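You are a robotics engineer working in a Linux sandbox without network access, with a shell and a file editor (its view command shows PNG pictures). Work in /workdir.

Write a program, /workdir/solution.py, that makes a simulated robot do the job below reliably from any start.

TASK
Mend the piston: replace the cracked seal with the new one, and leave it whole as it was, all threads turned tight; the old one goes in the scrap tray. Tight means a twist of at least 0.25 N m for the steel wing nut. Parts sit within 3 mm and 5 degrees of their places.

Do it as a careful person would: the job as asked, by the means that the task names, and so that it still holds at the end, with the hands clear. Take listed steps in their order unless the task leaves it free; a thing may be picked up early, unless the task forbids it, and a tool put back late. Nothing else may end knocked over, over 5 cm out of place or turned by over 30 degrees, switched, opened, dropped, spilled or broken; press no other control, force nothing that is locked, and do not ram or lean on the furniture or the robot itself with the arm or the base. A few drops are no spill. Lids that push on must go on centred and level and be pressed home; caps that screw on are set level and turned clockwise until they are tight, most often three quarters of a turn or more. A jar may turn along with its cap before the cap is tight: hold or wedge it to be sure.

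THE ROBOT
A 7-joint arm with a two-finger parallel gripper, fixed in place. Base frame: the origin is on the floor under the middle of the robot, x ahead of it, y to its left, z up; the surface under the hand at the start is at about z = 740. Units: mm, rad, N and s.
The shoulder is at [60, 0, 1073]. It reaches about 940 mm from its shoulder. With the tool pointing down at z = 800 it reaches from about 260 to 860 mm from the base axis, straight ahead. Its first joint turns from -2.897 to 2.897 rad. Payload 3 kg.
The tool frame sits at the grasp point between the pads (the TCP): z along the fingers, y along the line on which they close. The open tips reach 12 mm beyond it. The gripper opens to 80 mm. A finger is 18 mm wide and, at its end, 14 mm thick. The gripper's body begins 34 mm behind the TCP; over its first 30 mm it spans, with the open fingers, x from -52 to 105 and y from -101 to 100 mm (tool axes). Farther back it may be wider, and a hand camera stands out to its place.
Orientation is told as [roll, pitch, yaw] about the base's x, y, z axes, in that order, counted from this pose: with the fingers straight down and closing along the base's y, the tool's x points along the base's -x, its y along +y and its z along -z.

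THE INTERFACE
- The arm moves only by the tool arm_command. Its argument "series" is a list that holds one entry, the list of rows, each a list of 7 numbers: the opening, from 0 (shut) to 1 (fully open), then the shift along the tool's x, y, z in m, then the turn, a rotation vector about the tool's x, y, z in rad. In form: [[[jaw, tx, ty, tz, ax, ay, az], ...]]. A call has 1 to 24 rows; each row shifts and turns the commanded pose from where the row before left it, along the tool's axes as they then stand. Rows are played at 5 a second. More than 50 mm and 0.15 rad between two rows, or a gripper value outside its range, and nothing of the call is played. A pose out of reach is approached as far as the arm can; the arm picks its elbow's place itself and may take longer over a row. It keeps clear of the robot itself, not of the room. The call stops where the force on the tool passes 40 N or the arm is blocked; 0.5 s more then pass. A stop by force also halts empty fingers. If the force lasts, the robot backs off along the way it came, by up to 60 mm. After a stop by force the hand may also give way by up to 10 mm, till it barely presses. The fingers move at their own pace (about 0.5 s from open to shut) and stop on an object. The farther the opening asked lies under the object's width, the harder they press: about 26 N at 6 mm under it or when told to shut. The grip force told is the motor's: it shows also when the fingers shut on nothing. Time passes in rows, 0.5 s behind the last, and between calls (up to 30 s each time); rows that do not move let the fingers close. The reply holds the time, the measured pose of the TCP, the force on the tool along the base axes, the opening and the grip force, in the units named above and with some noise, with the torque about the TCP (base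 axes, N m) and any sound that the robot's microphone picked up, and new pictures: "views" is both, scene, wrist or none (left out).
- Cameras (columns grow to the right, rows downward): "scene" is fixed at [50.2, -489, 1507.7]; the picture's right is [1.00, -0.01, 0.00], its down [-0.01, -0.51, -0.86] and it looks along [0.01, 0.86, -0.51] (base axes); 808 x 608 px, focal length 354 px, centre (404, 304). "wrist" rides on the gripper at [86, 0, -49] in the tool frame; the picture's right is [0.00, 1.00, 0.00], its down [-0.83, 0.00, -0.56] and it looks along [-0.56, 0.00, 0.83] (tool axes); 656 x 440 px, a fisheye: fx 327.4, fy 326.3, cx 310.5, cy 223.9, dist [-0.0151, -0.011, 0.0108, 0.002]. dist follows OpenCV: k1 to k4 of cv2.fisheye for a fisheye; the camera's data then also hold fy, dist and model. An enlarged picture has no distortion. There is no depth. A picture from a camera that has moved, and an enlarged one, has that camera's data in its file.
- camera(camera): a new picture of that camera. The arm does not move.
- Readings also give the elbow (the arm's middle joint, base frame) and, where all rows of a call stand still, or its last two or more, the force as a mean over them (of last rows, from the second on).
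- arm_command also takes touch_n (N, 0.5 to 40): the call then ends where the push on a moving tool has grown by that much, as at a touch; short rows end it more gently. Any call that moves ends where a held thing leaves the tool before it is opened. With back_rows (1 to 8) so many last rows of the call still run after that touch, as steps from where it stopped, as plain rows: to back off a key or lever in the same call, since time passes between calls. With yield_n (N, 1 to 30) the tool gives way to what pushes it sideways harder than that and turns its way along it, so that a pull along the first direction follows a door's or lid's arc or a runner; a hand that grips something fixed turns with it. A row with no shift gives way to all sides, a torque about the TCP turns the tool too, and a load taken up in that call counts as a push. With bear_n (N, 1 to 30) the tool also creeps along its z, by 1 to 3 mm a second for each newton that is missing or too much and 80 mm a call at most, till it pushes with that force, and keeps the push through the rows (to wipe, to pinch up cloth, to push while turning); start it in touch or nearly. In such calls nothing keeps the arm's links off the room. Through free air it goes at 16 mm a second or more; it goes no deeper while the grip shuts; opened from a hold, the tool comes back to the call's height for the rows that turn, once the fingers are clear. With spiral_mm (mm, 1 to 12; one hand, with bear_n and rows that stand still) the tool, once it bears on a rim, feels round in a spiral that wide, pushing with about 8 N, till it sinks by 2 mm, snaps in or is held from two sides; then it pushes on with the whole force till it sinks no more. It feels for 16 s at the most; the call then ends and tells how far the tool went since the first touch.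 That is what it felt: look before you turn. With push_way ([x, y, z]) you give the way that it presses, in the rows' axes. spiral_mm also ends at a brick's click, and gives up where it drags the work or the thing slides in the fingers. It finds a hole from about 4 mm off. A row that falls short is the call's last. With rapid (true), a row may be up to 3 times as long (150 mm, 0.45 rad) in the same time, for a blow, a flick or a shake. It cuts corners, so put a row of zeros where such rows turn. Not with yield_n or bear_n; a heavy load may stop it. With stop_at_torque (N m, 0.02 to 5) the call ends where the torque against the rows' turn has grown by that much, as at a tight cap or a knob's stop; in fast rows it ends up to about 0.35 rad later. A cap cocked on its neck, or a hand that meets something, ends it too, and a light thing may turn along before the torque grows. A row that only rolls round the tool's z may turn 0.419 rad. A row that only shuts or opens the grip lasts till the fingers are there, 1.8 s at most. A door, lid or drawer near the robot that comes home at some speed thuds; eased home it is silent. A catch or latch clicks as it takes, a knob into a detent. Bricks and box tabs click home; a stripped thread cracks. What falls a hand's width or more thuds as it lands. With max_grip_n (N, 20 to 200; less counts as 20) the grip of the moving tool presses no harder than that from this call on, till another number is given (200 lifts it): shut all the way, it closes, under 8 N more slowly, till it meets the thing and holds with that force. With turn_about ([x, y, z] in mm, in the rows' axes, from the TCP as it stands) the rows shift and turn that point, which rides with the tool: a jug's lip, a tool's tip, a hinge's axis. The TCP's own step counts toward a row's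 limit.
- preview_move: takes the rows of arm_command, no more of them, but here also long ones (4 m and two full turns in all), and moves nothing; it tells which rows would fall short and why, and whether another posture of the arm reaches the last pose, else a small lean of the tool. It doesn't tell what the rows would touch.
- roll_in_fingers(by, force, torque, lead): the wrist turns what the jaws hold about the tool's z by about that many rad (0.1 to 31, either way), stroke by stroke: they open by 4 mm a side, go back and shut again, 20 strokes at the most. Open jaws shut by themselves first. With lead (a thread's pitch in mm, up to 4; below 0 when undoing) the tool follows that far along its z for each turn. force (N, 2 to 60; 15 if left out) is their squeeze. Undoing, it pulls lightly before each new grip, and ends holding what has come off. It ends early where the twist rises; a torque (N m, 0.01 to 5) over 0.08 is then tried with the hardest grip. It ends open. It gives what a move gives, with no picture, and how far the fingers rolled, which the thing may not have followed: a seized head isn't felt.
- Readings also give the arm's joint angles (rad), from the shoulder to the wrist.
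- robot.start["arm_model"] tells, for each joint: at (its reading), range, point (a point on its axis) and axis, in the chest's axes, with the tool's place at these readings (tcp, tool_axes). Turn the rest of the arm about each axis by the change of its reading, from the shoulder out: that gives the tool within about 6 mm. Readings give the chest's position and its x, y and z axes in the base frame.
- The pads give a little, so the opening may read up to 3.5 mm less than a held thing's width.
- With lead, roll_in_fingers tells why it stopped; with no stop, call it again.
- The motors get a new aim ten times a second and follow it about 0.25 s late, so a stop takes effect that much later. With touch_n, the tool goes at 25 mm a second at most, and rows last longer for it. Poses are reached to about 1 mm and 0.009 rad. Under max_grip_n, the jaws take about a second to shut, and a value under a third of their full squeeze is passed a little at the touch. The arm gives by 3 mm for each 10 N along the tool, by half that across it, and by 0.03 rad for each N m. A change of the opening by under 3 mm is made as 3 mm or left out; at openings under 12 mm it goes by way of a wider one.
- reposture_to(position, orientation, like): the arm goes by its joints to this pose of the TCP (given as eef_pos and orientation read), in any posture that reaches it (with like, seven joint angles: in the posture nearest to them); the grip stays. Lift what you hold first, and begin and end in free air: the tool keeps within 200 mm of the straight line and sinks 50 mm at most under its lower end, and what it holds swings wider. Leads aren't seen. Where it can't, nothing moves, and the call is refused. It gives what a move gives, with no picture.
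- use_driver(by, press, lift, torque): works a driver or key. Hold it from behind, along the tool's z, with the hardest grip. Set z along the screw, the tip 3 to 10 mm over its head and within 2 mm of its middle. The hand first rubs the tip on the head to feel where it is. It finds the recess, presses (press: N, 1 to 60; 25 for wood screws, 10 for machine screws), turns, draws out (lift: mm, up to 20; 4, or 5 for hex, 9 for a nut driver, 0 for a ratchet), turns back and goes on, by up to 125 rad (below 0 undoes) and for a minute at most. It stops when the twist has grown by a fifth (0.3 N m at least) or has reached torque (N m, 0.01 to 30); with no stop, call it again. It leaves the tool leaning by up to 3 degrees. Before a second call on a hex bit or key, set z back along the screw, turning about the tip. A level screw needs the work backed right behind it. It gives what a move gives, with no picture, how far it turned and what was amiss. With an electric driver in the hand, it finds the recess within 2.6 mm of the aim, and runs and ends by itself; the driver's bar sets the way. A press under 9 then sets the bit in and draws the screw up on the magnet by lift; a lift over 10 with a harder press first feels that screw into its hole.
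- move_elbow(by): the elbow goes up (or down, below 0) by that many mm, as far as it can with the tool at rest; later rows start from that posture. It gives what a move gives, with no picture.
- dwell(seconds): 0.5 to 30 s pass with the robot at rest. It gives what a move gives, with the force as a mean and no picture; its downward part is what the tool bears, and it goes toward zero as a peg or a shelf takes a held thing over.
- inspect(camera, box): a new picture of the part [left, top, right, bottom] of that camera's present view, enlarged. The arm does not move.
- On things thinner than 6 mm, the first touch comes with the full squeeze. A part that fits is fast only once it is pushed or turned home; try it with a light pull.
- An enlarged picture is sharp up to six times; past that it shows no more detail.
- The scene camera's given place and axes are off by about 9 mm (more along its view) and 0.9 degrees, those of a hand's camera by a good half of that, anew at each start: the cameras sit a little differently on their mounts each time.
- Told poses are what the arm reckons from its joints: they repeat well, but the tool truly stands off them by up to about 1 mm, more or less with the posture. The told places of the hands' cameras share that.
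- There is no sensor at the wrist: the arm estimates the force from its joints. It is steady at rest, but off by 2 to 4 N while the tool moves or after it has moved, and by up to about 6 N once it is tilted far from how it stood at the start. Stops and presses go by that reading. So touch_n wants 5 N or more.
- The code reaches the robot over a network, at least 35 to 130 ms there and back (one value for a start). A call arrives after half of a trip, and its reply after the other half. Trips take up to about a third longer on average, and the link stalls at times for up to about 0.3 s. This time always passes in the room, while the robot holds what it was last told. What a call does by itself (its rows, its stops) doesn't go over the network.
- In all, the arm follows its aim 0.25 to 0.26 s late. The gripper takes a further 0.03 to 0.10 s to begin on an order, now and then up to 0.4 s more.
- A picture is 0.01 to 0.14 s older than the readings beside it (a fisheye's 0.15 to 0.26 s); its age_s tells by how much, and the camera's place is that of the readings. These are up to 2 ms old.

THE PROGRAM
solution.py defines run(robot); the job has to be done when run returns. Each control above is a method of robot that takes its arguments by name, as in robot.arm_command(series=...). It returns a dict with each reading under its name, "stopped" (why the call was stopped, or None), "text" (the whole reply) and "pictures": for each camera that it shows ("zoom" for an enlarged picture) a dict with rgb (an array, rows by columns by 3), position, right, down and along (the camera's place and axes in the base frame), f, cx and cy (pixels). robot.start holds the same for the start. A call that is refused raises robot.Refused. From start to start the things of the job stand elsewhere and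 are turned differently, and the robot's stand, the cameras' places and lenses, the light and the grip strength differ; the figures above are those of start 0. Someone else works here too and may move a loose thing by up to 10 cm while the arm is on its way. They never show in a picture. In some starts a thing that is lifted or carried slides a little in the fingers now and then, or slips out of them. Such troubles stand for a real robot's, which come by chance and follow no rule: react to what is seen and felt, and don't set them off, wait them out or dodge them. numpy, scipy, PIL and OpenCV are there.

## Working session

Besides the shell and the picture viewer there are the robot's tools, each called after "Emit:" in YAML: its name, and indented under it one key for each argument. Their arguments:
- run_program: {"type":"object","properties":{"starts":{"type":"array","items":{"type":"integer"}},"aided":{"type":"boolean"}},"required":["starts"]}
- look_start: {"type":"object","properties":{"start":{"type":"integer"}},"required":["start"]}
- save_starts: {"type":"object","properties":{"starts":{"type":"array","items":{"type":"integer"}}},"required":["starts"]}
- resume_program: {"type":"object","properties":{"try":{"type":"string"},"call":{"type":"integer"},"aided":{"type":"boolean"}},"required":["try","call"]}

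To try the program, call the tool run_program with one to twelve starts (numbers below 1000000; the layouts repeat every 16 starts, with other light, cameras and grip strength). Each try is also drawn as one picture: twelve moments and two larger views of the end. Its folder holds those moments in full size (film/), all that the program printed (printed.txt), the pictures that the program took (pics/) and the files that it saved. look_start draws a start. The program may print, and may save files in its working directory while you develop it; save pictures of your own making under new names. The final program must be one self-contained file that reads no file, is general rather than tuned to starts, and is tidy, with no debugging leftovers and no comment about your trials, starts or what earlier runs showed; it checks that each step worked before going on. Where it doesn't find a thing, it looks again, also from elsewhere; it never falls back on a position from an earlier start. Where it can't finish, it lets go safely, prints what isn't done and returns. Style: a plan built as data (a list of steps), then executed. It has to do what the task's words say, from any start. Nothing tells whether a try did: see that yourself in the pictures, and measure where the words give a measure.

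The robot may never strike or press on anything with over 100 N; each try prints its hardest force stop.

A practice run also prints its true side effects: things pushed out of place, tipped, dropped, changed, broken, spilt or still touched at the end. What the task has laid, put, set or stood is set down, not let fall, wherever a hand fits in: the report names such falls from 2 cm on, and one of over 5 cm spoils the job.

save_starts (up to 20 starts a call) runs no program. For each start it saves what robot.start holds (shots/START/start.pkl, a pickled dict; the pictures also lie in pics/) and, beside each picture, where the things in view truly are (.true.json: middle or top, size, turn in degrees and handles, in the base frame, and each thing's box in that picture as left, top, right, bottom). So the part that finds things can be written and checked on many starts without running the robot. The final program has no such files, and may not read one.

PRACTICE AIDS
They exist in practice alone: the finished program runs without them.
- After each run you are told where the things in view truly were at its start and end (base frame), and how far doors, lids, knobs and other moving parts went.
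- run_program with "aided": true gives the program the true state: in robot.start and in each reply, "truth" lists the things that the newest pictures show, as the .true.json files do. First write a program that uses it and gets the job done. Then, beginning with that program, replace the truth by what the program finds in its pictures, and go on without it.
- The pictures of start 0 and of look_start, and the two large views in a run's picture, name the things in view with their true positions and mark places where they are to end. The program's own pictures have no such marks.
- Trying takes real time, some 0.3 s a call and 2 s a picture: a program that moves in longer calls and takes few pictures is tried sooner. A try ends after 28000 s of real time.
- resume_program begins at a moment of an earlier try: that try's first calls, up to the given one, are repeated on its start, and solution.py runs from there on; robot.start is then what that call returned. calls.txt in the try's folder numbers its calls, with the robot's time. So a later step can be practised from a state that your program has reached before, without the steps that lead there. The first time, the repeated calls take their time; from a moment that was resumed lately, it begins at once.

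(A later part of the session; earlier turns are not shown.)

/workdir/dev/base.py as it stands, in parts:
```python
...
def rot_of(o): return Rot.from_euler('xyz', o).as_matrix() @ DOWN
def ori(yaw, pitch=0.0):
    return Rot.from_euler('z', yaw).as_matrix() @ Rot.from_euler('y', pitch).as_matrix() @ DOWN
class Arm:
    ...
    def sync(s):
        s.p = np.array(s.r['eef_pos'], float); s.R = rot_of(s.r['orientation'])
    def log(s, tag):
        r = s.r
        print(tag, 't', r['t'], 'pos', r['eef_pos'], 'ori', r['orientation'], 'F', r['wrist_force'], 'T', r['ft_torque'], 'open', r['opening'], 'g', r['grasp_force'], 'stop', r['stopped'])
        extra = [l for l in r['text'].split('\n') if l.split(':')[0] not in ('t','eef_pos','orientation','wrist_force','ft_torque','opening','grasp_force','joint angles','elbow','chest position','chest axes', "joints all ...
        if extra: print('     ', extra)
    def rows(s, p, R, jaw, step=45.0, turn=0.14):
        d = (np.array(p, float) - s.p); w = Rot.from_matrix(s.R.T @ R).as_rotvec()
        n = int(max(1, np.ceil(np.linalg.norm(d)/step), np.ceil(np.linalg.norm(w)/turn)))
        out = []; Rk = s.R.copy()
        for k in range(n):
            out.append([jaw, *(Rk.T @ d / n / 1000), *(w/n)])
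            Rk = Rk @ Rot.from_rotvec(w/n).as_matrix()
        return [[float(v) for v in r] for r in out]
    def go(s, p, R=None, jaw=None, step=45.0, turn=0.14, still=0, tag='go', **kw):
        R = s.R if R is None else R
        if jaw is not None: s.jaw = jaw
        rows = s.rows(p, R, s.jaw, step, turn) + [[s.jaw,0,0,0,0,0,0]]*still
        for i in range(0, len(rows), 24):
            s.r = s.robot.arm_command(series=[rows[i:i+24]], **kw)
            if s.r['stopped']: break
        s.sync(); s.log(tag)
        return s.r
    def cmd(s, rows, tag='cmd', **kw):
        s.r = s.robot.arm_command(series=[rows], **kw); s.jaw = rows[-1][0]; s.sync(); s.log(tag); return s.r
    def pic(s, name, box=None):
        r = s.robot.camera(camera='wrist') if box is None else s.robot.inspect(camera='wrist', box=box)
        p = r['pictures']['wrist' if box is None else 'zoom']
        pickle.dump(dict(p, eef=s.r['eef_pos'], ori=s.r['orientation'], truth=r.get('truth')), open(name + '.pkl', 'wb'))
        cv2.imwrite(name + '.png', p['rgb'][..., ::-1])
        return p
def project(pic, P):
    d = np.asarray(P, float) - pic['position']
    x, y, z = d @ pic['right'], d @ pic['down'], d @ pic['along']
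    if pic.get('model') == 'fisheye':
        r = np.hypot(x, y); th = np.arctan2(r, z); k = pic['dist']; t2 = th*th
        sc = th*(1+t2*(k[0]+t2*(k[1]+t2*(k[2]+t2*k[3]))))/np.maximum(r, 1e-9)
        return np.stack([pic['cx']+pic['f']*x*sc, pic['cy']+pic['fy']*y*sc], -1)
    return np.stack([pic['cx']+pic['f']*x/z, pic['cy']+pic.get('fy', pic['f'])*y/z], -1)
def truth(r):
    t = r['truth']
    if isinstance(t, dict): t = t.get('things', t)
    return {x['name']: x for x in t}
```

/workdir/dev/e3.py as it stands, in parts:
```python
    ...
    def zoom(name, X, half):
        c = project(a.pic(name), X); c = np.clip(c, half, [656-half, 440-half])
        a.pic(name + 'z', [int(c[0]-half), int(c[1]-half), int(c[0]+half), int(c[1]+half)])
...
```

Emit:
resume_program:
  try: "005_start2"
  call: 75
  aided: true

```text
start 2: the program ran to its end; ended at 176 s after 33 calls; force stops 0; side effects: piston nut is still touched; picture: runs/006_start2/film.png
truly, at the start (base frame, mm): backing plate middle [693.0, 269.0, 813.0], turned -45.0 degrees; new seal middle [650.0, 134.0, 749.0], turned -143.0 degrees; brass follower middle [693.0, 269.0, 835.0], turned -45.0 degrees; steel wing nut middle [693.0, 269.0, 864.0], turned -45.0 degrees; cracked seal middle [693.0, 269.0, 825.0], turned -45.0 degrees; scrap tray top [523.0, 453.0, 744.0], turned -45.0 degrees; scrap tray middle [523.0, 453.0, 754.0], turned -45.0 degrees
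truly, at the end (base frame, mm): backing plate middle [693.0, 269.0, 813.0], turned -45.0 degrees; new seal middle [650.0, 134.0, 749.0], turned -143.0 degrees; brass follower middle [693.0, 269.0, 835.0], turned -45.0 degrees; steel wing nut middle [693.0, 269.0, 873.0], turned -58.0 degrees; cracked seal middle [693.0, 269.0, 825.0], turned -45.0 degrees; scrap tray top [523.0, 453.0, 744.0], turned -45.0 degrees; scrap tray middle [523.0, 453.0, 754.0], turned -45.0 degrees; leaflet middle [873.0, 534.0, 873.0], turned -34.0 degrees
 [0.0, 0.003, -0.78] F [-0.6, 2.0, -0.4] T [-0.23, -0.11, -0.08] open 20.7 g 26.6 stop None
up t 156.7 pos [692.9, 268.9, 904.5] ori [0.002, 0.003, -0.78] F [-0.6, 0.3, -2.7] T [-0.04, -0.11, -0.06] open 20.7 g 27.0 stop None
down t 157.6 pos [693.3, 269.0, 893.9] ori [0.002, 0.003, -0.78] F [0.7, 0.4, -0.3] T [-0.07, -0.06, 0.02] open 20.7 g 26.9 stop None
up t 158.4 pos [692.8, 268.9, 904.4] ori [0.0, 0.003, -0.78] F [0.4, 1.3, -1.0] T [-0.22, -0.08, -0.06] open 20.7 g 27.2 stop None
down t 159.3 pos [693.2, 268.8, 893.9] ori [0.002, 0.003, -0.78] F [-0.1, -0.5, -0.2] T [-0.01, -0.21, -0.15] open 20.7 g 27.1 stop None
upslow t 160.9 pos [693.1, 268.9, 903.9] ori [0.0, 0.003, -0.78] F [0.2, -0.2, -1.7] T [-0.05, -0.18, -0.1] open 20.7 g 27.1 stop None
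downslow t 162.6 pos [693.0, 268.8, 893.8] ori [0.0, 0.003, -0.78] F [-0.4, -0.1, -0.8] T [0.1, -0.24, -0.1] open 20.7 g 27.0 stop None
upslow t 164.2 pos [693.1, 268.8, 904.1] ori [0.0, 0.003, -0.78] F [-0.4, 0.7, -2.2] T [-0.06, -0.18, -0.1] open 20.7 g 27.3 stop None
downslow t 165.8 pos [692.9, 268.7, 894.2] ori [0.0, 0.003, -0.78] F [-0.1, -0.4, -0.2] T [-0.03, -0.06, -0.08] open 20.7 g 26.8 stop None
upslow t 167.5 pos [693.0, 268.6, 903.5] ori [0.0, 0.003, -0.78] F [-1.9, 0.5, -2.3] T [-0.1, -0.28, -0.13] open 20.7 g 27.3 stop None
downslow t 169.1 pos [692.9, 268.6, 894.0] ori [0.0, 0.003, -0.78] F [-0.4, -0.4, -0.3] T [0.07, -0.18, 0.08] open 20.7 g 26.9 stop None
go t 170.6 pos [693.4, 268.8, 884.0] ori [0.002, 0.004, -0.789] F [-0.3, 0.9, -0.2] T [-0.05, -0.06, 0.04] open 20.7 g 26.8 stop None
touch t 173.8 pos [692.9, 268.7, 873.0] ori [0.0, 0.004, -0.789] F [-0.9, 1.2, 1.6] T [-0.09, -0.19, 0.01] open 20.7 g 27.5 stop stopped in row 13: the force on the tool changed by as much as was asked; the commanded pose now lies on the row's line, as far along as the tool got
      ["stopped in row 13: the force on the tool changed by as much as was asked; the commanded pose now lies on the row's line, as far along as the tool got"]
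   TRUE {'name': 'steel wing nut', 'centre': [693.0, 269.0, 873.0], 'size': [50.0, 22.0, 28.0], 'yaw': -58.0, 'tilt': 0, 'foot_top_z': [859.0, 887.0]}
bear t 175.6 pos [693.0, 268.7, 873.0] ori [-0.002, 0.003, -0.789] F [-4.3, -0.8, 4.0] T [-0.08, -0.19, 0.01] open 20.7 g 27.0 stop None
      ['mean force: [-4.17, -0.64, 3.82]']
   TRUE {'name': 'steel wing nut', 'centre': [693.0, 269.0, 873.0], 'size': [50.0, 22.0, 28.0], 'yaw': -58.0, 'tilt': 0, 'foot_top_z': [859.0, 887.0]}
```

```bash
cd /workdir; cut -c1-130 runs/006_start2/printed.txt | head -30
```

```text
go t 141.5 pos [692.9, 269.0, 893.9] ori [0.0, 0.003, -0.78] F [-0.4, 1.1, -1.4] T [-0.19, -0.17, -0.09] open 20.7 g 27.3 stop Non
x+.3 t 142.3 pos [692.8, 268.8, 893.6] ori [0.0, 0.003, -0.78] F [-0.4, 1.1, -1.1] T [-0.18, -0.17, -0.05] open 20.7 g 27.1 stop N
x+.3 t 143.2 pos [692.8, 268.8, 893.7] ori [0.0, 0.003, -0.78] F [-0.4, 1.2, -1.1] T [-0.18, -0.15, -0.05] open 20.7 g 26.6 stop N
x+.3 t 144.0 pos [692.1, 269.8, 893.5] ori [0.0, 0.003, -0.78] F [-0.6, 0.8, -0.5] T [-0.14, -0.12, -0.05] open 20.7 g 27.2 stop N
x+.3 t 144.9 pos [692.2, 269.7, 893.6] ori [0.0, 0.003, -0.78] F [-0.6, 0.8, -0.4] T [-0.12, -0.12, -0.06] open 20.7 g 27.1 stop N
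x+.3 t 145.7 pos [692.2, 269.7, 893.5] ori [0.0, 0.003, -0.78] F [-0.5, 0.8, -0.4] T [-0.13, -0.11, -0.05] open 20.7 g 26.3 stop N
x+.3 t 146.6 pos [692.2, 269.7, 893.5] ori [0.0, 0.003, -0.78] F [-0.5, 0.7, -0.5] T [-0.13, -0.12, -0.07] open 20.7 g 27.5 stop N
x-.3 t 147.4 pos [692.2, 269.7, 893.5] ori [0.0, 0.003, -0.78] F [-0.5, 0.8, -0.5] T [-0.15, -0.14, -0.06] open 20.7 g 27.0 stop N
x-.3 t 148.2 pos [692.2, 269.7, 893.5] ori [0.0, 0.003, -0.78] F [-0.5, 0.8, -0.5] T [-0.16, -0.13, -0.05] open 20.7 g 26.6 stop N
x-.3 t 149.1 pos [692.2, 269.7, 893.5] ori [0.0, 0.003, -0.78] F [-0.5, 0.7, -0.5] T [-0.14, -0.12, -0.06] open 20.7 g 26.9 stop N
x-.3 t 149.9 pos [692.2, 269.7, 893.5] ori [0.0, 0.003, -0.78] F [-0.5, 0.9, -0.5] T [-0.14, -0.12, -0.06] open 20.7 g 27.3 stop N
x-.3 t 150.8 pos [692.8, 268.9, 893.6] ori [0.0, 0.003, -0.78] F [-0.7, 1.0, 0.0] T [-0.2, -0.16, -0.1] open 20.7 g 27.3 stop None
x-.3 t 151.7 pos [692.7, 269.0, 893.7] ori [0.0, 0.003, -0.78] F [-0.6, 1.0, 0.0] T [-0.21, -0.15, -0.09] open 20.7 g 27.6 stop No
still t 152.5 pos [692.7, 269.0, 893.7] ori [0.0, 0.003, -0.78] F [-0.6, 1.0, 0.0] T [-0.2, -0.15, -0.11] open 20.7 g 27.0 stop No
      ['mean force: [-0.61, 1.01, 0.0]']
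still t 153.3 pos [692.7, 268.9, 893.7] ori [0.0, 0.003, -0.78] F [-0.6, 1.0, 0.1] T [-0.22, -0.16, -0.08] open 20.7 g 27.1 stop N
      ['mean force: [-0.6, 1.01, 0.03]']
still t 154.2 pos [692.7, 268.9, 893.7] ori [0.0, 0.003, -0.78] F [-0.6, 1.0, 0.0] T [-0.22, -0.15, -0.08] open 20.7 g 27.1 stop N
      ['mean force: [-0.62, 1.01, 0.05]']
up t 155.1 pos [692.8, 268.9, 903.8] ori [0.0, 0.003, -0.78] F [-0.6, 0.1, -0.5] T [0.01, -0.23, -0.11] open 20.7 g 26.5 stop None
down t 155.9 pos [692.9, 268.8, 893.6] ori [0.0, 0.003, -0.78] F [-0.6, 2.0, -0.4] T [-0.23, -0.11, -0.08] open 20.7 g 26.6 stop N
up t 156.7 pos [692.9, 268.9, 904.5] ori [0.002, 0.003, -0.78] F [-0.6, 0.3, -2.7] T [-0.04, -0.11, -0.06] open 20.7 g 27.0 stop N
down t 157.6 pos [693.3, 269.0, 893.9] ori [0.002, 0.003, -0.78] F [0.7, 0.4, -0.3] T [-0.07, -0.06, 0.02] open 20.7 g 26.9 stop N
up t 158.4 pos [692.8, 268.9, 904.4] ori [0.0, 0.003, -0.78] F [0.4, 1.3, -1.0] T [-0.22, -0.08, -0.06] open 20.7 g 27.2 stop None
down t 159.3 pos [693.2, 268.8, 893.9] ori [0.002, 0.003, -0.78] F [-0.1, -0.5, -0.2] T [-0.01, -0.21, -0.15] open 20.7 g 27.1 sto
upslow t 160.9 pos [693.1, 268.9, 903.9] ori [0.0, 0.003, -0.78] F [0.2, -0.2, -1.7] T [-0.05, -0.18, -0.1] open 20.7 g 27.1 stop 
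downslow t 162.6 pos [693.0, 268.8, 893.8] ori [0.0, 0.003, -0.78] F [-0.4, -0.1, -0.8] T [0.1, -0.24, -0.1] open 20.7 g 27.0 stop
upslow t 164.2 pos [693.1, 268.8, 904.1] ori [0.0, 0.003, -0.78] F [-0.4, 0.7, -2.2] T [-0.06, -0.18, -0.1] open 20.7 g 27.3 stop 
downslow t 165.8 pos [692.9, 268.7, 894.2] ori [0.0, 0.003, -0.78] F [-0.1, -0.4, -0.2] T [-0.03, -0.06, -0.08] open 20.7 g 26.8 s
upslow t 167.5 pos [693.0, 268.6, 903.5] ori [0.0, 0.003, -0.78] F [-1.9, 0.5, -2.3] T [-0.1, -0.28, -0.13] open 20.7 g 27.3 stop 
```

```bash
cd /workdir; tail -2 runs/006_start2/calls.txt; cat > dev/e5.py <<'EOF'
def run(robot):
    a = Arm(robot); a.jaw = 0
    P = np.array([693., 269, 864]); yaw = np.pi/4; y0 = -np.pi/4
    def tr(*names):
        r = robot.camera(camera='scene'); t = truth(r)
        for n in names: print('   TRUE', t.get(n))
    Z = [0,0,0,0,0,0,0]; O = [0.85,0,0,0,0,0,0]
    print(robot.preview_move(series=[[[0,0,0,-0.1,0,0,0]]])['text'])
    print(robot.preview_move(series=[[[0,-0.3,0,0,0,0,0]]]))
    for k in range(16):
        a.cmd([O] + [[0.85,0,0,0,0,0,-np.pi/8]]*8 + [[0.85,0,0,0.0005,0,0,0], Z], 'back')
        if k < 10: a.cmd([[0,0,0,0,0,0,np.pi/8]]*8 + [Z]*2, 'turn%d' % k, stop_at_torque=0.4)
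        else: a.cmd([[0,0,0,0,0,0,np.pi/20]]*20 + [Z]*2, 'turn%d' % k, stop_at_torque=0.4)
        tr('steel wing nut')
        if a.r['stopped']: break
    for i in range(8):
        a.cmd([[0,0,0,0,0,0,0.03]] + [Z]*2, 'more')
        tr('steel wing nut')
EOF
cat dev/base.py dev/e5.py > solution.py
```

```text
107 175.6 s arm_command
108 175.7 s camera
```

Emit:
resume_program:
  try: "006_start2"
  call: 108
  aided: true

```text
start 2: the program ran to its end; ended at 284 s after 57 calls; force stops 0; side effects: piston nut is still touched; picture: runs/007_start2/film.png
truly, at the start (base frame, mm): backing plate middle [693.0, 269.0, 813.0], turned -45.0 degrees; new seal middle [650.0, 134.0, 749.0], turned -143.0 degrees; brass follower middle [693.0, 269.0, 835.0], turned -45.0 degrees; steel wing nut middle [693.0, 269.0, 864.0], turned -45.0 degrees; cracked seal middle [693.0, 269.0, 825.0], turned -45.0 degrees; scrap tray top [523.0, 453.0, 744.0], turned -45.0 degrees; scrap tray middle [523.0, 453.0, 754.0], turned -45.0 degrees
truly, at the end (base frame, mm): backing plate middle [693.0, 269.0, 813.0], turned -45.0 degrees; new seal middle [650.0, 134.0, 749.0], turned -143.0 degrees; brass follower middle [693.0, 269.0, 835.0], turned -45.0 degrees; steel wing nut middle [693.0, 269.0, 864.0], turned -91.0 degrees; cracked seal middle [693.0, 269.0, 825.0], turned -45.0 degrees; scrap tray top [523.0, 453.0, 744.0], turned -45.0 degrees; scrap tray middle [523.0, 453.0, 754.0], turned -45.0 degrees; leaflet middle [873.0, 534.0, 873.0], turned -34.0 degrees
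None
      ['mean force: [-0.04, -0.11, -1.2]']
   TRUE {'name': 'steel wing nut', 'centre': [693.0, 269.0, 864.0], 'size': [50.0, 22.0, 28.0], 'yaw': -82.0, 'tilt': 0, 'foot_top_z': [850.0, 878.0]}
more t 275.1 pos [693.1, 268.8, 865.8] ori [-0.002, -0.004, 0.962] F [-0.2, -1.1, -0.9] T [0.1, -0.09, 0.44] open 21.5 g 27.1 stop None
      ['mean force: [0.05, -1.04, -1.17]']
   TRUE {'name': 'steel wing nut', 'centre': [693.0, 269.0, 864.0], 'size': [50.0, 22.0, 28.0], 'yaw': -82.0, 'tilt': 0, 'foot_top_z': [850.0, 878.0]}
more t 276.5 pos [693.1, 268.7, 865.8] ori [-0.002, -0.004, 0.936] F [-0.3, -0.5, -0.7] T [-0.25, -0.29, 0.32] open 21.5 g 26.9 stop None
      ['mean force: [0.09, -0.9, -0.68]']
   TRUE {'name': 'steel wing nut', 'centre': [693.0, 269.0, 864.0], 'size': [50.0, 22.0, 28.0], 'yaw': -83.0, 'tilt': 0, 'foot_top_z': [850.0, 878.0]}
more t 277.9 pos [693.1, 268.7, 865.8] ori [-0.003, -0.003, 0.908] F [0.3, -0.3, -0.1] T [0.16, -0.09, 0.54] open 21.5 g 27.1 stop None
      ['mean force: [0.51, -0.31, -0.39]']
   TRUE {'name': 'steel wing nut', 'centre': [693.0, 269.0, 864.0], 'size': [50.0, 22.0, 28.0], 'yaw': -85.0, 'tilt': 0, 'foot_top_z': [850.0, 878.0]}
more t 279.3 pos [693.1, 268.6, 865.8] ori [-0.002, -0.001, 0.873] F [-1.3, 0.6, 0.0] T [-0.33, -0.43, 0.45] open 21.5 g 26.8 stop None
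      ['mean force: [-1.29, -0.11, 0.01]']
   TRUE {'name': 'steel wing nut', 'centre': [693.0, 269.0, 864.0], 'size': [50.0, 22.0, 28.0], 'yaw': -86.0, 'tilt': 0, 'foot_top_z': [850.0, 878.0]}
more t 280.7 pos [693.1, 268.6, 865.8] ori [-0.002, 0.0, 0.85] F [-4.2, -1.2, 0.6] T [-0.37, -0.39, 0.46] open 21.5 g 27.0 stop None
      ['mean force: [-3.82, -1.68, 0.52]']
   TRUE {'name': 'steel wing nut', 'centre': [693.0, 269.0, 864.0], 'size': [50.0, 22.0, 28.0], 'yaw': -88.0, 'tilt': 0, 'foot_top_z': [850.0, 878.0]}
more t 282.1 pos [693.1, 268.6, 865.8] ori [-0.002, 0.002, 0.82] F [-3.1, -2.1, 0.1] T [0.34, -0.1, 0.51] open 21.5 g 26.9 stop None
      ['mean force: [-3.47, -1.77, 0.31]']
   TRUE {'name': 'steel wing nut', 'centre': [693.0, 269.0, 864.0], 'size': [50.0, 22.0, 28.0], 'yaw': -89.0, 'tilt': 0, 'foot_top_z': [850.0, 878.0]}
more t 283.5 pos [693.1, 268.6, 865.8] ori [-0.004, 0.0, 0.794] F [-3.8, -3.1, 0.9] T [0.04, -0.14, 0.4] open 21.7 g 27.5 stop None
      ['mean force: [-3.78, -2.87, 0.75]']
   TRUE {'name': 'steel wing nut', 'centre': [693.0, 269.0, 864.0], 'size': [50.0, 22.0, 28.0], 'yaw': -91.0, 'tilt': 0, 'foot_top_z': [850.0, 878.0]}
```

```bash
cd /workdir; grep -v "mean force" runs/007_start2/printed.txt | grep -v ^back | sed "s/'name': 'steel wing nut', //; s/'size': \[50.0, 22.0, 28.0\], //" | cut -c1-330 | head -70
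```

```text
every row is in reach
{'stopped': None, 'text': 'would fall short: row 1 (row 1: the arm is stretched; short by 61.0 mm and 0.0 rad; no clear posture reaches the last pose from here)', 'would fall short': 'row 1 (row 1: the arm is stretched; short by 61.0 mm and 0.0 rad; no clear posture reaches the last pose from here)', 'truth': [{'name': 'backing 
turn0 t 183.2 pos [693.5, 268.2, 871.1] ori [0.0, -0.003, -0.796] F [-1.3, -1.0, -0.2] T [-0.21, -0.22, -0.06] open 20.7 g 27.0 stop None
   TRUE {'centre': [693.0, 269.0, 872.0], 'yaw': 121.0, 'tilt': 0, 'foot_top_z': [858.0, 887.0]}
turn1 t 190.0 pos [693.4, 268.2, 870.9] ori [0.0, -0.002, -0.798] F [-2.8, -1.4, 0.7] T [-0.34, -0.21, -0.01] open 20.5 g 26.3 stop None
   TRUE {'centre': [693.0, 269.0, 872.0], 'yaw': -61.0, 'tilt': 0, 'foot_top_z': [857.0, 886.0]}
turn2 t 197.3 pos [693.6, 267.9, 869.9] ori [0.002, -0.004, -0.792] F [-1.7, -4.0, -1.6] T [0.05, -0.16, 0.06] open 19.9 g 27.3 stop None
   TRUE {'centre': [693.0, 269.0, 871.0], 'yaw': 113.0, 'tilt': 0, 'foot_top_z': [857.0, 885.0]}
turn3 t 203.8 pos [693.3, 268.2, 870.1] ori [0.002, 0.0, -0.796] F [-0.3, -1.4, 0.8] T [-0.17, 0.02, 0.01] open 19.9 g 27.3 stop None
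   TRUE {'centre': [693.0, 269.0, 870.0], 'yaw': -68.0, 'tilt': 0, 'foot_top_z': [856.0, 884.0]}
turn4 t 210.6 pos [693.1, 268.4, 869.7] ori [-0.002, 0.002, -0.791] F [-2.1, -1.5, -0.3] T [-0.04, 0.0, -0.18] open 19.9 g 27.1 stop None
   TRUE {'centre': [693.0, 269.0, 869.0], 'yaw': 112.0, 'tilt': 0, 'foot_top_z': [855.0, 884.0]}
turn5 t 217.9 pos [693.5, 268.1, 868.8] ori [0.002, -0.002, -0.794] F [-1.1, -1.3, -0.1] T [-0.28, -0.11, -0.04] open 19.9 g 27.2 stop None
   TRUE {'centre': [693.0, 269.0, 869.0], 'yaw': -68.0, 'tilt': 0, 'foot_top_z': [854.0, 883.0]}
turn6 t 224.5 pos [693.3, 268.5, 868.2] ori [-0.002, -0.002, -0.787] F [-3.5, -1.6, 0.1] T [-0.14, -0.28, -0.1] open 19.9 g 26.6 stop None
   TRUE {'centre': [693.0, 269.0, 868.0], 'yaw': 112.0, 'tilt': 0, 'foot_top_z': [854.0, 882.0]}
turn7 t 231.4 pos [693.5, 268.2, 867.9] ori [0.002, -0.002, -0.796] F [-0.6, -2.1, -1.6] T [-0.08, -0.07, -0.04] open 19.9 g 27.0 stop None
   TRUE {'centre': [693.0, 269.0, 867.0], 'yaw': -68.0, 'tilt': 0, 'foot_top_z': [853.0, 881.0]}
turn8 t 238.3 pos [693.2, 268.5, 867.1] ori [0.003, 0.0, -0.787] F [-0.2, -3.2, -0.1] T [0.2, -0.03, -0.08] open 19.9 g 27.0 stop None
   TRUE {'centre': [693.0, 269.0, 866.0], 'yaw': 112.0, 'tilt': 0, 'foot_top_z': [852.0, 881.0]}
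turn9 t 244.9 pos [693.3, 268.1, 867.3] ori [0.0, 0.002, -0.8] F [0.2, -2.2, -1.6] T [-0.02, 0.1, -0.04] open 19.9 g 26.4 stop None
   TRUE {'centre': [693.0, 269.0, 866.0], 'yaw': -68.0, 'tilt': 0, 'foot_top_z': [851.0, 880.0]}
turn10 t 254.7 pos [693.5, 268.2, 866.5] ori [0.002, 0.0, -0.796] F [-1.0, -1.0, 1.2] T [-0.21, -0.19, -0.04] open 19.9 g 27.3 stop None
   TRUE {'centre': [693.0, 269.0, 865.0], 'yaw': 111.0, 'tilt': 0, 'foot_top_z': [851.0, 879.0]}
turn11 t 265.2 pos [693.2, 268.3, 865.8] ori [-0.003, 0.0, -0.786] F [-0.5, -2.0, -0.7] T [0.03, -0.11, -0.1] open 19.9 g 26.8 stop None
   TRUE {'centre': [693.0, 269.0, 864.0], 'yaw': -68.0, 'tilt': 0, 'foot_top_z': [850.0, 878.0]}
turn12 t 272.3 pos [693.4, 269.1, 865.8] ori [-0.002, -0.002, 1.012] F [1.1, 1.4, -1.2] T [-0.06, -0.06, -0.04] open 21.3 g 27.3 stop stopped in row 10: the torque grew by the amount asked; the commanded pose is now the measured one
      ['stopped in row 10: the torque grew by the amount asked; the commanded pose is now the measured one']
   TRUE {'centre': [693.0, 269.0, 864.0], 'yaw': -81.0, 'tilt': 0, 'foot_top_z': [850.0, 878.0]}
more t 273.7 pos [693.2, 268.9, 865.8] ori [-0.002, -0.002, 0.988] F [-0.5, -0.1, -1.2] T [-0.07, -0.18, 0.23] open 21.3 g 27.3 stop None
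   TRUE {'centre': [693.0, 269.0, 864.0], 'yaw': -82.0, 'tilt': 0, 'foot_top_z': [850.0, 878.0]}
more t 275.1 pos [693.1, 268.8, 865.8] ori [-0.002, -0.004, 0.962] F [-0.2, -1.1, -0.9] T [0.1, -0.09, 0.44] open 21.5 g 27.1 stop None
   TRUE {'centre': [693.0, 269.0, 864.0], 'yaw': -82.0, 'tilt': 0, 'foot_top_z': [850.0, 878.0]}
more t 276.5 pos [693.1, 268.7, 865.8] ori [-0.002, -0.004, 0.936] F [-0.3, -0.5, -0.7] T [-0.25, -0.29, 0.32] open 21.5 g 26.9 stop None
   TRUE {'centre': [693.0, 269.0, 864.0], 'yaw': -83.0, 'tilt': 0, 'foot_top_z': [850.0, 878.0]}
more t 277.9 pos [693.1, 268.7, 865.8] ori [-0.003, -0.003, 0.908] F [0.3, -0.3, -0.1] T [0.16, -0.09, 0.54] open 21.5 g 27.1 stop None
   TRUE {'centre': [693.0, 269.0, 864.0], 'yaw': -85.0, 'tilt': 0, 'foot_top_z': [850.0, 878.0]}
more t 279.3 pos [693.1, 268.6, 865.8] ori [-0.002, -0.001, 0.873] F [-1.3, 0.6, 0.0] T [-0.33, -0.43, 0.45] open 21.5 g 26.8 stop None
   TRUE {'centre': [693.0, 269.0, 864.0], 'yaw': -86.0, 'tilt': 0, 'foot_top_z': [850.0, 878.0]}
more t 280.7 pos [693.1, 268.6, 865.8] ori [-0.002, 0.0, 0.85] F [-4.2, -1.2, 0.6] T [-0.37, -0.39, 0.46] open 21.5 g 27.0 stop None
   TRUE {'centre': [693.0, 269.0, 864.0], 'yaw': -88.0, 'tilt': 0, 'foot_top_z': [850.0, 878.0]}
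more t 282.1 pos [693.1, 268.6, 865.8] ori [-0.002, 0.002, 0.82] F [-3.1, -2.1, 0.1] T [0.34, -0.1, 0.51] open 21.5 g 26.9 stop None
   TRUE {'centre': [693.0, 269.0, 864.0], 'yaw': -89.0, 'tilt': 0, 'foot_top_z': [850.0, 878.0]}
more t 283.5 pos [693.1, 268.6, 865.8] ori [-0.004, 0.0, 0.794] F [-3.8, -3.1, 0.9] T [0.04, -0.14, 0.4] open 21.7 g 27.5 stop None
   TRUE {'centre': [693.0, 269.0, 864.0], 'yaw': -91.0, 'tilt': 0, 'foot_top_z': [850.0, 878.0]}
```

```bash
cd /workdir; tail -1 runs/007_start2/calls.txt; cat > dev/e6.py <<'EOF'
def run(robot):
    a = Arm(robot); a.jaw = 0
    Z = [0,0,0,0,0,0,0]
    def tr():
        return truth(robot.camera(camera='scene'))['steel wing nut']['yaw']
    def step(d):
        r = robot.arm_command(series=[[[0,0,0,0,0,0,d]] + [Z]*2])
        print('yaw %.1f' % np.degrees(r['orientation'][2]), 'nut', tr(), 'Tz', r['ft_torque'][2], 'F', r['wrist_force'], r['opening'], r['stopped'], r.get('sound'))
        return r
    for i in range(14):
        r = step(0.06)
        if r['ft_torque'][2] > 1.0: break
    r = robot.arm_command(series=[[[0,0,0,0,0,0,-0.1]]*10]); print(r['text'])
    for i in range(14): step(-0.1)
EOF
cat dev/base.py dev/e6.py > solution.py
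```

```text
165 283.6 s camera
```

Emit:
resume_program:
  try: "007_start2"
  call: 165
  aided: true

```text
start 2: the program ran to its end; ended at 312 s after 37 calls; force stops 0; side effects: piston nut is still touched; picture: runs/008_start2/film.png
truly, at the start (base frame, mm): backing plate middle [693.0, 269.0, 813.0], turned -45.0 degrees; new seal middle [650.0, 134.0, 749.0], turned -143.0 degrees; brass follower middle [693.0, 269.0, 835.0], turned -45.0 degrees; steel wing nut middle [693.0, 269.0, 864.0], turned -45.0 degrees; cracked seal middle [693.0, 269.0, 825.0], turned -45.0 degrees; scrap tray top [523.0, 453.0, 744.0], turned -45.0 degrees; scrap tray middle [523.0, 453.0, 754.0], turned -45.0 degrees
truly, at the end (base frame, mm): backing plate middle [693.0, 269.0, 813.0], turned -45.0 degrees; new seal middle [650.0, 134.0, 749.0], turned -143.0 degrees; brass follower middle [693.0, 269.0, 835.0], turned -45.0 degrees; steel wing nut middle [693.0, 269.0, 864.0], turned -55.0 degrees; cracked seal middle [693.0, 269.0, 825.0], turned -45.0 degrees; scrap tray top [523.0, 453.0, 744.0], turned -45.0 degrees; scrap tray middle [523.0, 453.0, 754.0], turned -45.0 degrees; leaflet middle [873.0, 534.0, 873.0], turned -34.0 degrees
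yaw 42.4 nut -93.0 Tz 0.75 F [-2.9, -2.0, 0.8] 21.7 None None
yaw 39.0 nut -97.0 Tz 0.88 F [-2.7, -0.5, 0.7] 21.9 None None
yaw 35.8 nut -99.0 Tz 0.81 F [-2.7, -2.9, 0.8] 21.9 None None
yaw 32.8 nut -102.0 Tz 1.13 F [-1.2, -3.0, -0.2] 22.0 None None
t: 291.9
eef_pos: [693.2, 269.6, 866.0]
orientation: [-0.002, -0.004, 1.53]
wrist_force: [-2.0, 1.6, -0.1]
ft_torque: [-0.09, -0.07, -0.18]
opening: 20.9
grasp_force: 27.1
joint angles: [0.131, 0.696, 0.319, 1.637, -0.267, 0.85, -0.974]
elbow: [316.9, 59.9, 1265.2]
joints allow a turn about the tool's z of: [3.665, -2.967]
chest position: [0.0, -0.1, 1072.9]
chest axes: [[1.0, 0.0, 0.0001], [0.0, 1.0, 0.0], [-0.0001, 0.0, 1.0]]
yaw 93.8 nut -102.0 Tz -0.1 F [1.6, 2.0, -0.9] 20.3 None None
yaw 99.2 nut -102.0 Tz -0.29 F [-0.4, 2.7, -1.4] 19.8 None None
yaw 104.3 nut -102.0 Tz -0.34 F [-2.7, 1.6, -1.3] 19.9 None None
yaw 110.4 nut -102.0 Tz -0.24 F [-2.3, 1.2, 1.0] 20.5 None None
yaw 116.2 nut -102.0 Tz -0.17 F [-5.3, -1.3, 2.4] 21.1 None None
yaw 121.4 nut -102.0 Tz -0.54 F [-4.0, -0.9, 2.0] 21.5 None None
yaw 126.3 nut -98.0 Tz -0.96 F [-7.9, -2.6, 3.6] 21.7 None None
yaw 132.1 nut -92.0 Tz -0.81 F [-4.9, -0.8, 0.1] 21.7 None None
yaw 138.3 nut -85.0 Tz -0.69 F [-4.4, -0.7, 0.8] 21.7 None None
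yaw 144.5 nut -79.0 Tz -0.43 F [-6.3, -2.0, -0.2] 21.5 None None
yaw 150.3 nut -73.0 Tz -0.26 F [-5.1, -0.5, -1.9] 21.5 None None
yaw 156.3 nut -67.0 Tz -0.19 F [-5.0, -1.7, -0.5] 21.5 None None
yaw 162.1 nut -61.0 Tz -0.21 F [-4.4, -1.9, 0.1] 21.5 None None
yaw 168.0 nut -55.0 Tz -0.28 F [-4.5, -2.3, -1.4] 21.3 None None
```

```bash
cd /workdir; head -14 runs/008_start2/printed.txt
```

```text
yaw 42.4 nut -93.0 Tz 0.75 F [-2.9, -2.0, 0.8] 21.7 None None
yaw 39.0 nut -97.0 Tz 0.88 F [-2.7, -0.5, 0.7] 21.9 None None
yaw 35.8 nut -99.0 Tz 0.81 F [-2.7, -2.9, 0.8] 21.9 None None
yaw 32.8 nut -102.0 Tz 1.13 F [-1.2, -3.0, -0.2] 22.0 None None
t: 291.9
eef_pos: [693.2, 269.6, 866.0]
orientation: [-0.002, -0.004, 1.53]
wrist_force: [-2.0, 1.6, -0.1]
ft_torque: [-0.09, -0.07, -0.18]
opening: 20.9
grasp_force: 27.1
joint angles: [0.131, 0.696, 0.319, 1.637, -0.267, 0.85, -0.974]
elbow: [316.9, 59.9, 1265.2]
joints allow a turn about the tool's z of: [3.665, -2.967]
```

```bash
cd /workdir; python3 - <<'EOF'
s=open('dev/base.py').read()
s=s.replace("""            if s.r['stopped']: break
        s.sync(); s.log(tag)""","""            if s.r['stopped']: break
        if not s.r['stopped']: s.p, s.R = np.array(p, float), R
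        elif 'measured one' in s.r['stopped']: s.sync()
        else: s.p = np.array([p[0], p[1], s.r['eef_pos'][2]])
        s.log(tag)""")
s=s.replace("s.jaw = rows[-1][0]; s.sync(); s.log(tag)","s.jaw = rows[-1][0]; s.log(tag)")
s=s.replace("def truth(r):","""def zoom(a, name, X, half):
    R = rot_of(a.r['orientation']); C = R @ np.array([[0, -0.8267, -0.5627], [1, 0, 0], [0, -0.5627, 0.8267]])
    cam = dict(a.robot.start['pictures']['wrist'] if 'wrist' in a.robot.start.get('pictures', {}) else dict(model='fisheye', f=327.4, fy=326.3, cx=310.5, cy=223.9, dist=[-0.0151, -0.011, 0.0108, 0.002]),
        position=np.array(a.r['eef_pos']) + R @ [86.4, 0, -49.4], right=C[:, 0], down=C[:, 1], along=C[:, 2])
    c = np.clip(project(cam, X), half, [656-half, 440-half])
    return a.pic(name, [int(c[0]-half), int(c[1]-half), int(c[0]+half), int(c[1]+half)])
def truth(r):""")
s=s.replace("truth=r.get('truth'))","truth=r.get('truth'), opening=s.r['opening'])")
open('dev/base.py','w').write(s)
EOF
sed -n 84,92p runs/005_start2/calls.txt
cat > dev/e7.py <<'EOF'
def run(robot):
    a = Arm(robot); a.jaw = 0.6
    P = np.array([693., 268.7, 864]); S = np.array([650., 134, 749]); yaw = np.pi/4; y0 = -np.pi/4
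    Z = [0,0,0,0,0,0,0]
    def tr(*names):
        t = truth(robot.camera(camera='scene'))
        for n in names: print('   TRUE', t.get(n))
    u = np.array([np.cos(yaw), np.sin(yaw), 0]); v = np.array([-u[1], u[0], 0])
    F = P - 150*u + 150*v
    a.go([*a.p[:2], 900], jaw=1); a.go([*P[:2], 900], ori(yaw))
    a.go([*P[:2], 849], step=15); a.go(a.p, jaw=0)
    a.go([*P[:2], 910], step=8)
    a.go([*F[:2], 910]); a.go([*F[:2], 785]); a.go([*F[:2], 760], step=3, touch_n=6)
    a.go(a.p, jaw=1)
    a.go([*F[:2], 810], still=1); zoom(a, 'folltable', [*F[:2], 754], 80); tr('brass follower')
    a.pic('fl', [120, 290, 250, 420]); a.pic('fr', [420, 290, 550, 420])
    a.go([*F[:2], 900]); a.go([*P[:2], 900])
    a.go([*P[:2], 835], step=10, touch_n=8); a.go(a.p, jaw=0, still=2); zoom(a, 'oldgrip', [*P[:2], 835], 130)
    for i in range(4):
        a.go(a.p + [0,0,2], still=2)
    tr('cracked seal', 'backing plate')
    a.go([*P[:2], 905], step=8, still=1); zoom(a, 'oldhand', a.p - [0,0,15], 130); tr('cracked seal', 'backing plate')
    a.go([523, 453, 905]); a.go([523, 453, 785]); a.go([523, 453, 750], step=3, touch_n=6)
    a.go(a.p, jaw=0.9); a.go([523, 453, 905], still=1); tr('cracked seal', 'scrap tray'); zoom(a, 'tray', [523, 453, 750], 150)
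    a.go([*P[:2], 905], jaw=1, still=1); zoom(a, 'bare', [*P[:2], 835], 90)
    a.go([*S[:2], 905]); a.go([*S[:2], 800], still=1); zoom(a, 'newtable', S, 90)
    a.go([*S[:2], 759], step=10); a.go(a.p, jaw=0, still=2); a.go([*S[:2], 905]); a.go([*P[:2], 905], still=1); zoom(a, 'newhand', a.p - [0,0,15], 130)
    tr('new seal')
    a.go([*P[:2], 890], step=5); a.go([*P[:2], 830], step=3, touch_n=6); tr('new seal')
EOF
cat dev/base.py dev/e7.py > solution.py
```

```text
84 145.0 s camera
85 145.1 s inspect
86 145.3 s camera
87 146.7 s arm_command
88 148.1 s arm_command
89 148.3 s camera
90 148.5 s inspect
91 149.9 s arm_command
92 151.2 s arm_command
```

Emit:
resume_program:
  try: "005_start2"
  call: 83
  aided: true

```text
start 2: the program ran to its end; ended at 203 s after 48 calls; force stops 0; side effects: piston cup is still touched; picture: runs/009_start2/film.png
truly, at the start (base frame, mm): backing plate middle [693.0, 269.0, 813.0], turned -45.0 degrees; new seal middle [650.0, 134.0, 749.0], turned -143.0 degrees; brass follower middle [693.0, 269.0, 835.0], turned -45.0 degrees; steel wing nut middle [693.0, 269.0, 864.0], turned -45.0 degrees; cracked seal middle [693.0, 269.0, 825.0], turned -45.0 degrees; scrap tray top [523.0, 453.0, 744.0], turned -45.0 degrees; scrap tray middle [523.0, 453.0, 754.0], turned -45.0 degrees
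truly, at the end (base frame, mm): backing plate middle [693.0, 269.0, 813.0], turned -45.0 degrees; new seal middle [692.0, 270.0, 826.0], turned -143.0 degrees; brass follower middle [480.0, 269.0, 755.0], turned -45.0 degrees; steel wing nut middle [545.0, 205.0, 754.0], turned 33.0 degrees; cracked seal middle [522.0, 454.0, 753.0], turned -44.0 degrees; scrap tray top [523.0, 453.0, 744.0], turned -45.0 degrees; scrap tray middle [523.0, 453.0, 754.0], turned -45.0 degrees; leaflet middle [873.0, 534.0, 873.0], turned -34.0 degrees
ommanded pose now lies on the row's line, as far along as the tool got"]
go t 183.1 pos [522.5, 454.2, 762.4] ori [0.002, 0.002, 0.787] F [0.7, 2.2, -0.6] T [-0.19, -0.06, -0.11] open 72.4 g 0.0 stop None
      ['mean force: [0.63, 2.27, -0.51]']
go t 184.8 pos [523.0, 454.1, 905.2] ori [0.002, 0.002, 0.787] F [-0.8, 1.2, 0.1] T [-0.12, -0.1, -0.11] open 72.4 g 0.1 stop None
   TRUE {'name': 'cracked seal', 'centre': [522.0, 454.0, 753.0], 'size': [57.0, 57.0, 19.0], 'yaw': -44.0, 'tilt': 0, 'foot_top_z': [744.0, 763.0]}
   TRUE {'name': 'scrap tray', 'centre': [523.0, 453.0, 754.0], 'size': [130.0, 110.0, 28.0], 'yaw': -45.0, 'tilt': 0, 'foot_top_z': [740.0, 768.0]}
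go t 187.1 pos [693.9, 269.7, 903.9] ori [0.004, 0.002, 0.786] F [-0.5, 1.6, -1.8] T [-0.19, -0.07, -0.14] open 80.0 g 0.1 stop None
go t 188.8 pos [650.7, 135.5, 903.7] ori [0.003, 0.0, 0.787] F [-1.0, 2.0, -0.2] T [-0.19, -0.11, 0.06] open 80.0 g 0.2 stop None
go t 190.2 pos [650.7, 135.9, 799.1] ori [0.001, 0.002, 0.787] F [0.0, 1.8, 0.7] T [-0.23, -0.16, -0.02] open 80.0 g 0.1 stop None
go t 192.0 pos [650.8, 135.2, 758.4] ori [0.001, 0.002, 0.787] F [0.2, 2.2, -0.8] T [-0.38, -0.17, 0.03] open 80.0 g 0.1 stop None
go t 193.5 pos [650.7, 134.9, 758.2] ori [0.001, 0.002, 0.787] F [0.2, 2.2, -1.0] T [-0.36, -0.2, 0.03] open 55.9 g 27.2 stop None
      ['mean force: [0.16, 2.23, -1.0]']
go t 194.9 pos [650.3, 135.3, 904.3] ori [0.002, 0.003, 0.787] F [1.8, 1.0, -1.0] T [-0.13, 0.13, -0.11] open 55.9 g 26.7 stop None
go t 196.5 pos [693.4, 269.7, 903.8] ori [0.002, 0.002, 0.787] F [0.1, 1.8, -0.7] T [-0.08, -0.11, -0.08] open 55.9 g 27.1 stop None
   TRUE {'name': 'new seal', 'centre': [693.0, 269.0, 895.0], 'size': [57.0, 57.0, 19.0], 'yaw': -143.0, 'tilt': 0, 'foot_top_z': [886.0, 905.0]}
go t 198.1 pos [693.6, 269.8, 888.7] ori [0.002, 0.002, 0.787] F [0.2, 1.5, 0.6] T [-0.09, -0.07, -0.09] open 55.9 g 26.9 stop None
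go t 203.0 pos [693.3, 270.0, 833.9] ori [0.002, 0.002, 0.787] F [-0.6, 2.2, -0.6] T [-0.27, -0.09, 0.07] open 55.7 g 27.3 stop stopped in row 20: the force on the tool changed by as much as was asked; the commanded pose now lies on the row's line, as far along as the tool got
      ["stopped in row 20: the force on the tool changed by as much as was asked; the commanded pose now lies on the row's line, as far along as the tool got"]
   TRUE {'name': 'new seal', 'centre': [692.0, 270.0, 825.0], 'size': [57.0, 57.0, 19.0], 'yaw': -143.0, 'tilt': 0, 'foot_top_z': [816.0, 835.0]}
```

```bash
cd /workdir/runs/009_start2; grep -v "^      \[" printed.txt | cut -c1-175 | head -32; python3 -c "
import cv2,numpy as np
ims=[cv2.resize(cv2.imread(n+'.png'),(480,480),interpolation=cv2.INTER_AREA) for n in ('folltable','oldgrip','tray','bare','newtable','newhand')]
cv2.imwrite('/tmp/v.png',np.vstack([np.hstack(ims[:3]),np.hstack(ims[3:])]))
cv2.imwrite('/tmp/v2.png',np.hstack([cv2.imread('fl.png'),cv2.imread('fr.png')]))"
```

```text
go t 146.1 pos [544.8, 205.7, 900.3] ori [0.002, -0.002, 0.785] F [-0.3, 2.0, -1.0] T [-0.11, -0.09, -0.08] open 79.6 g 0.1 stop None
go t 147.6 pos [693.4, 270.2, 898.7] ori [0.002, 0.002, 0.785] F [0.4, 1.1, -1.1] T [-0.23, -0.08, -0.08] open 79.6 g 0.1 stop None
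go t 149.1 pos [693.6, 269.9, 848.4] ori [0.002, 0.003, 0.785] F [0.7, 2.9, 1.0] T [-0.25, -0.09, -0.02] open 79.6 g 0.1 stop None
go t 150.3 pos [693.6, 269.9, 848.7] ori [0.004, 0.002, 0.785] F [1.1, 2.4, 1.3] T [-0.22, -0.06, 0.01] open 23.8 g 27.2 stop None
go t 152.6 pos [693.2, 269.9, 908.5] ori [0.004, 0.003, 0.785] F [-0.3, 0.5, -3.6] T [0.02, -0.17, -0.06] open 23.8 g 27.2 stop None
go t 154.3 pos [481.5, 269.1, 909.4] ori [0.004, 0.003, 0.785] F [1.5, 2.1, -2.3] T [-0.26, 0.1, -0.06] open 23.8 g 26.9 stop None
go t 155.6 pos [481.2, 269.8, 785.1] ori [0.002, 0.002, 0.787] F [-1.1, 1.2, -1.0] T [-0.18, -0.19, 0.01] open 23.8 g 27.0 stop None
go t 157.8 pos [481.3, 269.6, 768.7] ori [0.002, 0.002, 0.785] F [0.4, 0.5, 1.0] T [-0.09, 0.0, 0.01] open 23.8 g 26.5 stop stopped in row 8: the force on the tool changed by 
go t 159.0 pos [481.3, 269.6, 768.7] ori [0.002, 0.002, 0.785] F [0.9, 0.6, 0.8] T [-0.08, 0.02, -0.01] open 80.0 g 0.1 stop None
go t 160.0 pos [481.3, 269.9, 810.2] ori [0.002, 0.002, 0.787] F [-0.1, 1.6, -0.4] T [-0.14, -0.06, -0.01] open 80.0 g 0.1 stop None
   TRUE {'name': 'brass follower', 'centre': [480.0, 269.0, 755.0], 'size': [46.0, 43.0, 30.0], 'yaw': -45.0, 'tilt': 0, 'foot_top_z': [740.0, 770.0]}
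go t 161.9 pos [481.3, 269.8, 899.7] ori [0.001, 0.0, 0.785] F [-1.2, 1.4, -1.6] T [-0.08, -0.28, -0.19] open 80.0 g 0.0 stop None
go t 163.6 pos [694.3, 269.7, 899.0] ori [0.005, 0.005, 0.787] F [-1.8, 1.3, -1.1] T [-0.08, -0.34, 0.05] open 80.0 g 0.1 stop None
go t 166.8 pos [693.1, 269.9, 834.3] ori [0.002, 0.002, 0.786] F [-1.0, 0.7, -1.2] T [-0.15, -0.19, -0.03] open 80.0 g 0.0 stop None
go t 168.2 pos [693.0, 270.0, 834.3] ori [0.002, 0.002, 0.786] F [-1.0, 0.8, -1.3] T [-0.17, -0.19, -0.03] open 56.4 g 26.9 stop None
go t 169.6 pos [693.2, 269.9, 836.5] ori [0.002, 0.002, 0.786] F [-0.7, 0.5, -1.9] T [-0.11, -0.15, -0.02] open 56.4 g 26.6 stop None
go t 170.9 pos [693.1, 269.8, 838.3] ori [0.002, 0.002, 0.786] F [-0.4, 0.9, -2.6] T [-0.13, -0.06, -0.06] open 56.4 g 27.3 stop None
go t 172.1 pos [693.2, 269.8, 840.2] ori [0.002, 0.002, 0.786] F [-0.2, 0.8, -2.4] T [-0.13, -0.1, -0.03] open 56.4 g 26.8 stop None
go t 173.3 pos [693.2, 269.9, 842.0] ori [0.002, 0.002, 0.786] F [-0.4, 1.6, -2.4] T [-0.17, -0.13, -0.05] open 56.4 g 26.9 stop None
   TRUE {'name': 'cracked seal', 'centre': [692.0, 269.0, 833.0], 'size': [57.0, 57.0, 19.0], 'yaw': -44.0, 'tilt': 0, 'foot_top_z': [824.0, 843.0]}
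   TRUE {'name': 'backing plate', 'centre': [693.0, 269.0, 813.0], 'size': [52.0, 49.0, 6.0], 'yaw': -45.0, 'tilt': 0, 'foot_top_z': [810.0, 816.0]}
go t 175.9 pos [693.8, 270.2, 904.3] ori [0.002, 0.002, 0.786] F [-1.2, 0.4, -1.9] T [-0.05, -0.25, 0.06] open 56.4 g 26.6 stop None
   TRUE {'name': 'cracked seal', 'centre': [693.0, 270.0, 896.0], 'size': [57.0, 57.0, 19.0], 'yaw': -44.0, 'tilt': 0, 'foot_top_z': [886.0, 905.0]}
   TRUE {'name': 'backing plate', 'centre': [693.0, 269.0, 813.0], 'size': [52.0, 49.0, 6.0], 'yaw': -45.0, 'tilt': 0, 'foot_top_z': [810.0, 816.0]}
go t 178.1 pos [523.5, 454.0, 905.7] ori [0.0, 0.002, 0.786] F [0.7, 0.9, -0.9] T [-0.1, 0.04, -0.06] open 56.4 g 26.8 stop None
go t 179.4 pos [522.8, 454.1, 785.3] ori [0.002, 0.0, 0.786] F [-0.1, 0.9, -1.2] T [0.01, -0.13, -0.08] open 56.4 g 26.7 stop None
go t 182.1 pos [522.5, 454.2, 762.5] ori [0.002, 0.002, 0.787] F [0.5, 2.3, -0.1] T [-0.21, -0.07, -0.1] open 56.4 g 27.0 stop stopped in row 10: the force on the tool changed
go t 183.1 pos [522.5, 454.2, 762.4] ori [0.002, 0.002, 0.787] F [0.7, 2.2, -0.6] T [-0.19, -0.06, -0.11] open 72.4 g 0.0 stop None
go t 184.8 pos [523.0, 454.1, 905.2] ori [0.002, 0.002, 0.787] F [-0.8, 1.2, 0.1] T [-0.12, -0.1, -0.11] open 72.4 g 0.1 stop None
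   TRUE {'name': 'cracked seal', 'centre': [522.0, 454.0, 753.0], 'size': [57.0, 57.0, 19.0], 'yaw': -44.0, 'tilt': 0, 'foot_top_z': [744.0, 763.0]}
   TRUE {'name': 'scrap tray', 'centre': [523.0, 453.0, 754.0], 'size': [130.0, 110.0, 28.0], 'yaw': -45.0, 'tilt': 0, 'foot_top_z': [740.0, 768.0]}
go t 187.1 pos [693.9, 269.7, 903.9] ori [0.004, 0.002, 0.786] F [-0.5, 1.6, -1.8] T [-0.19, -0.07, -0.14] open 80.0 g 0.1 stop None
```

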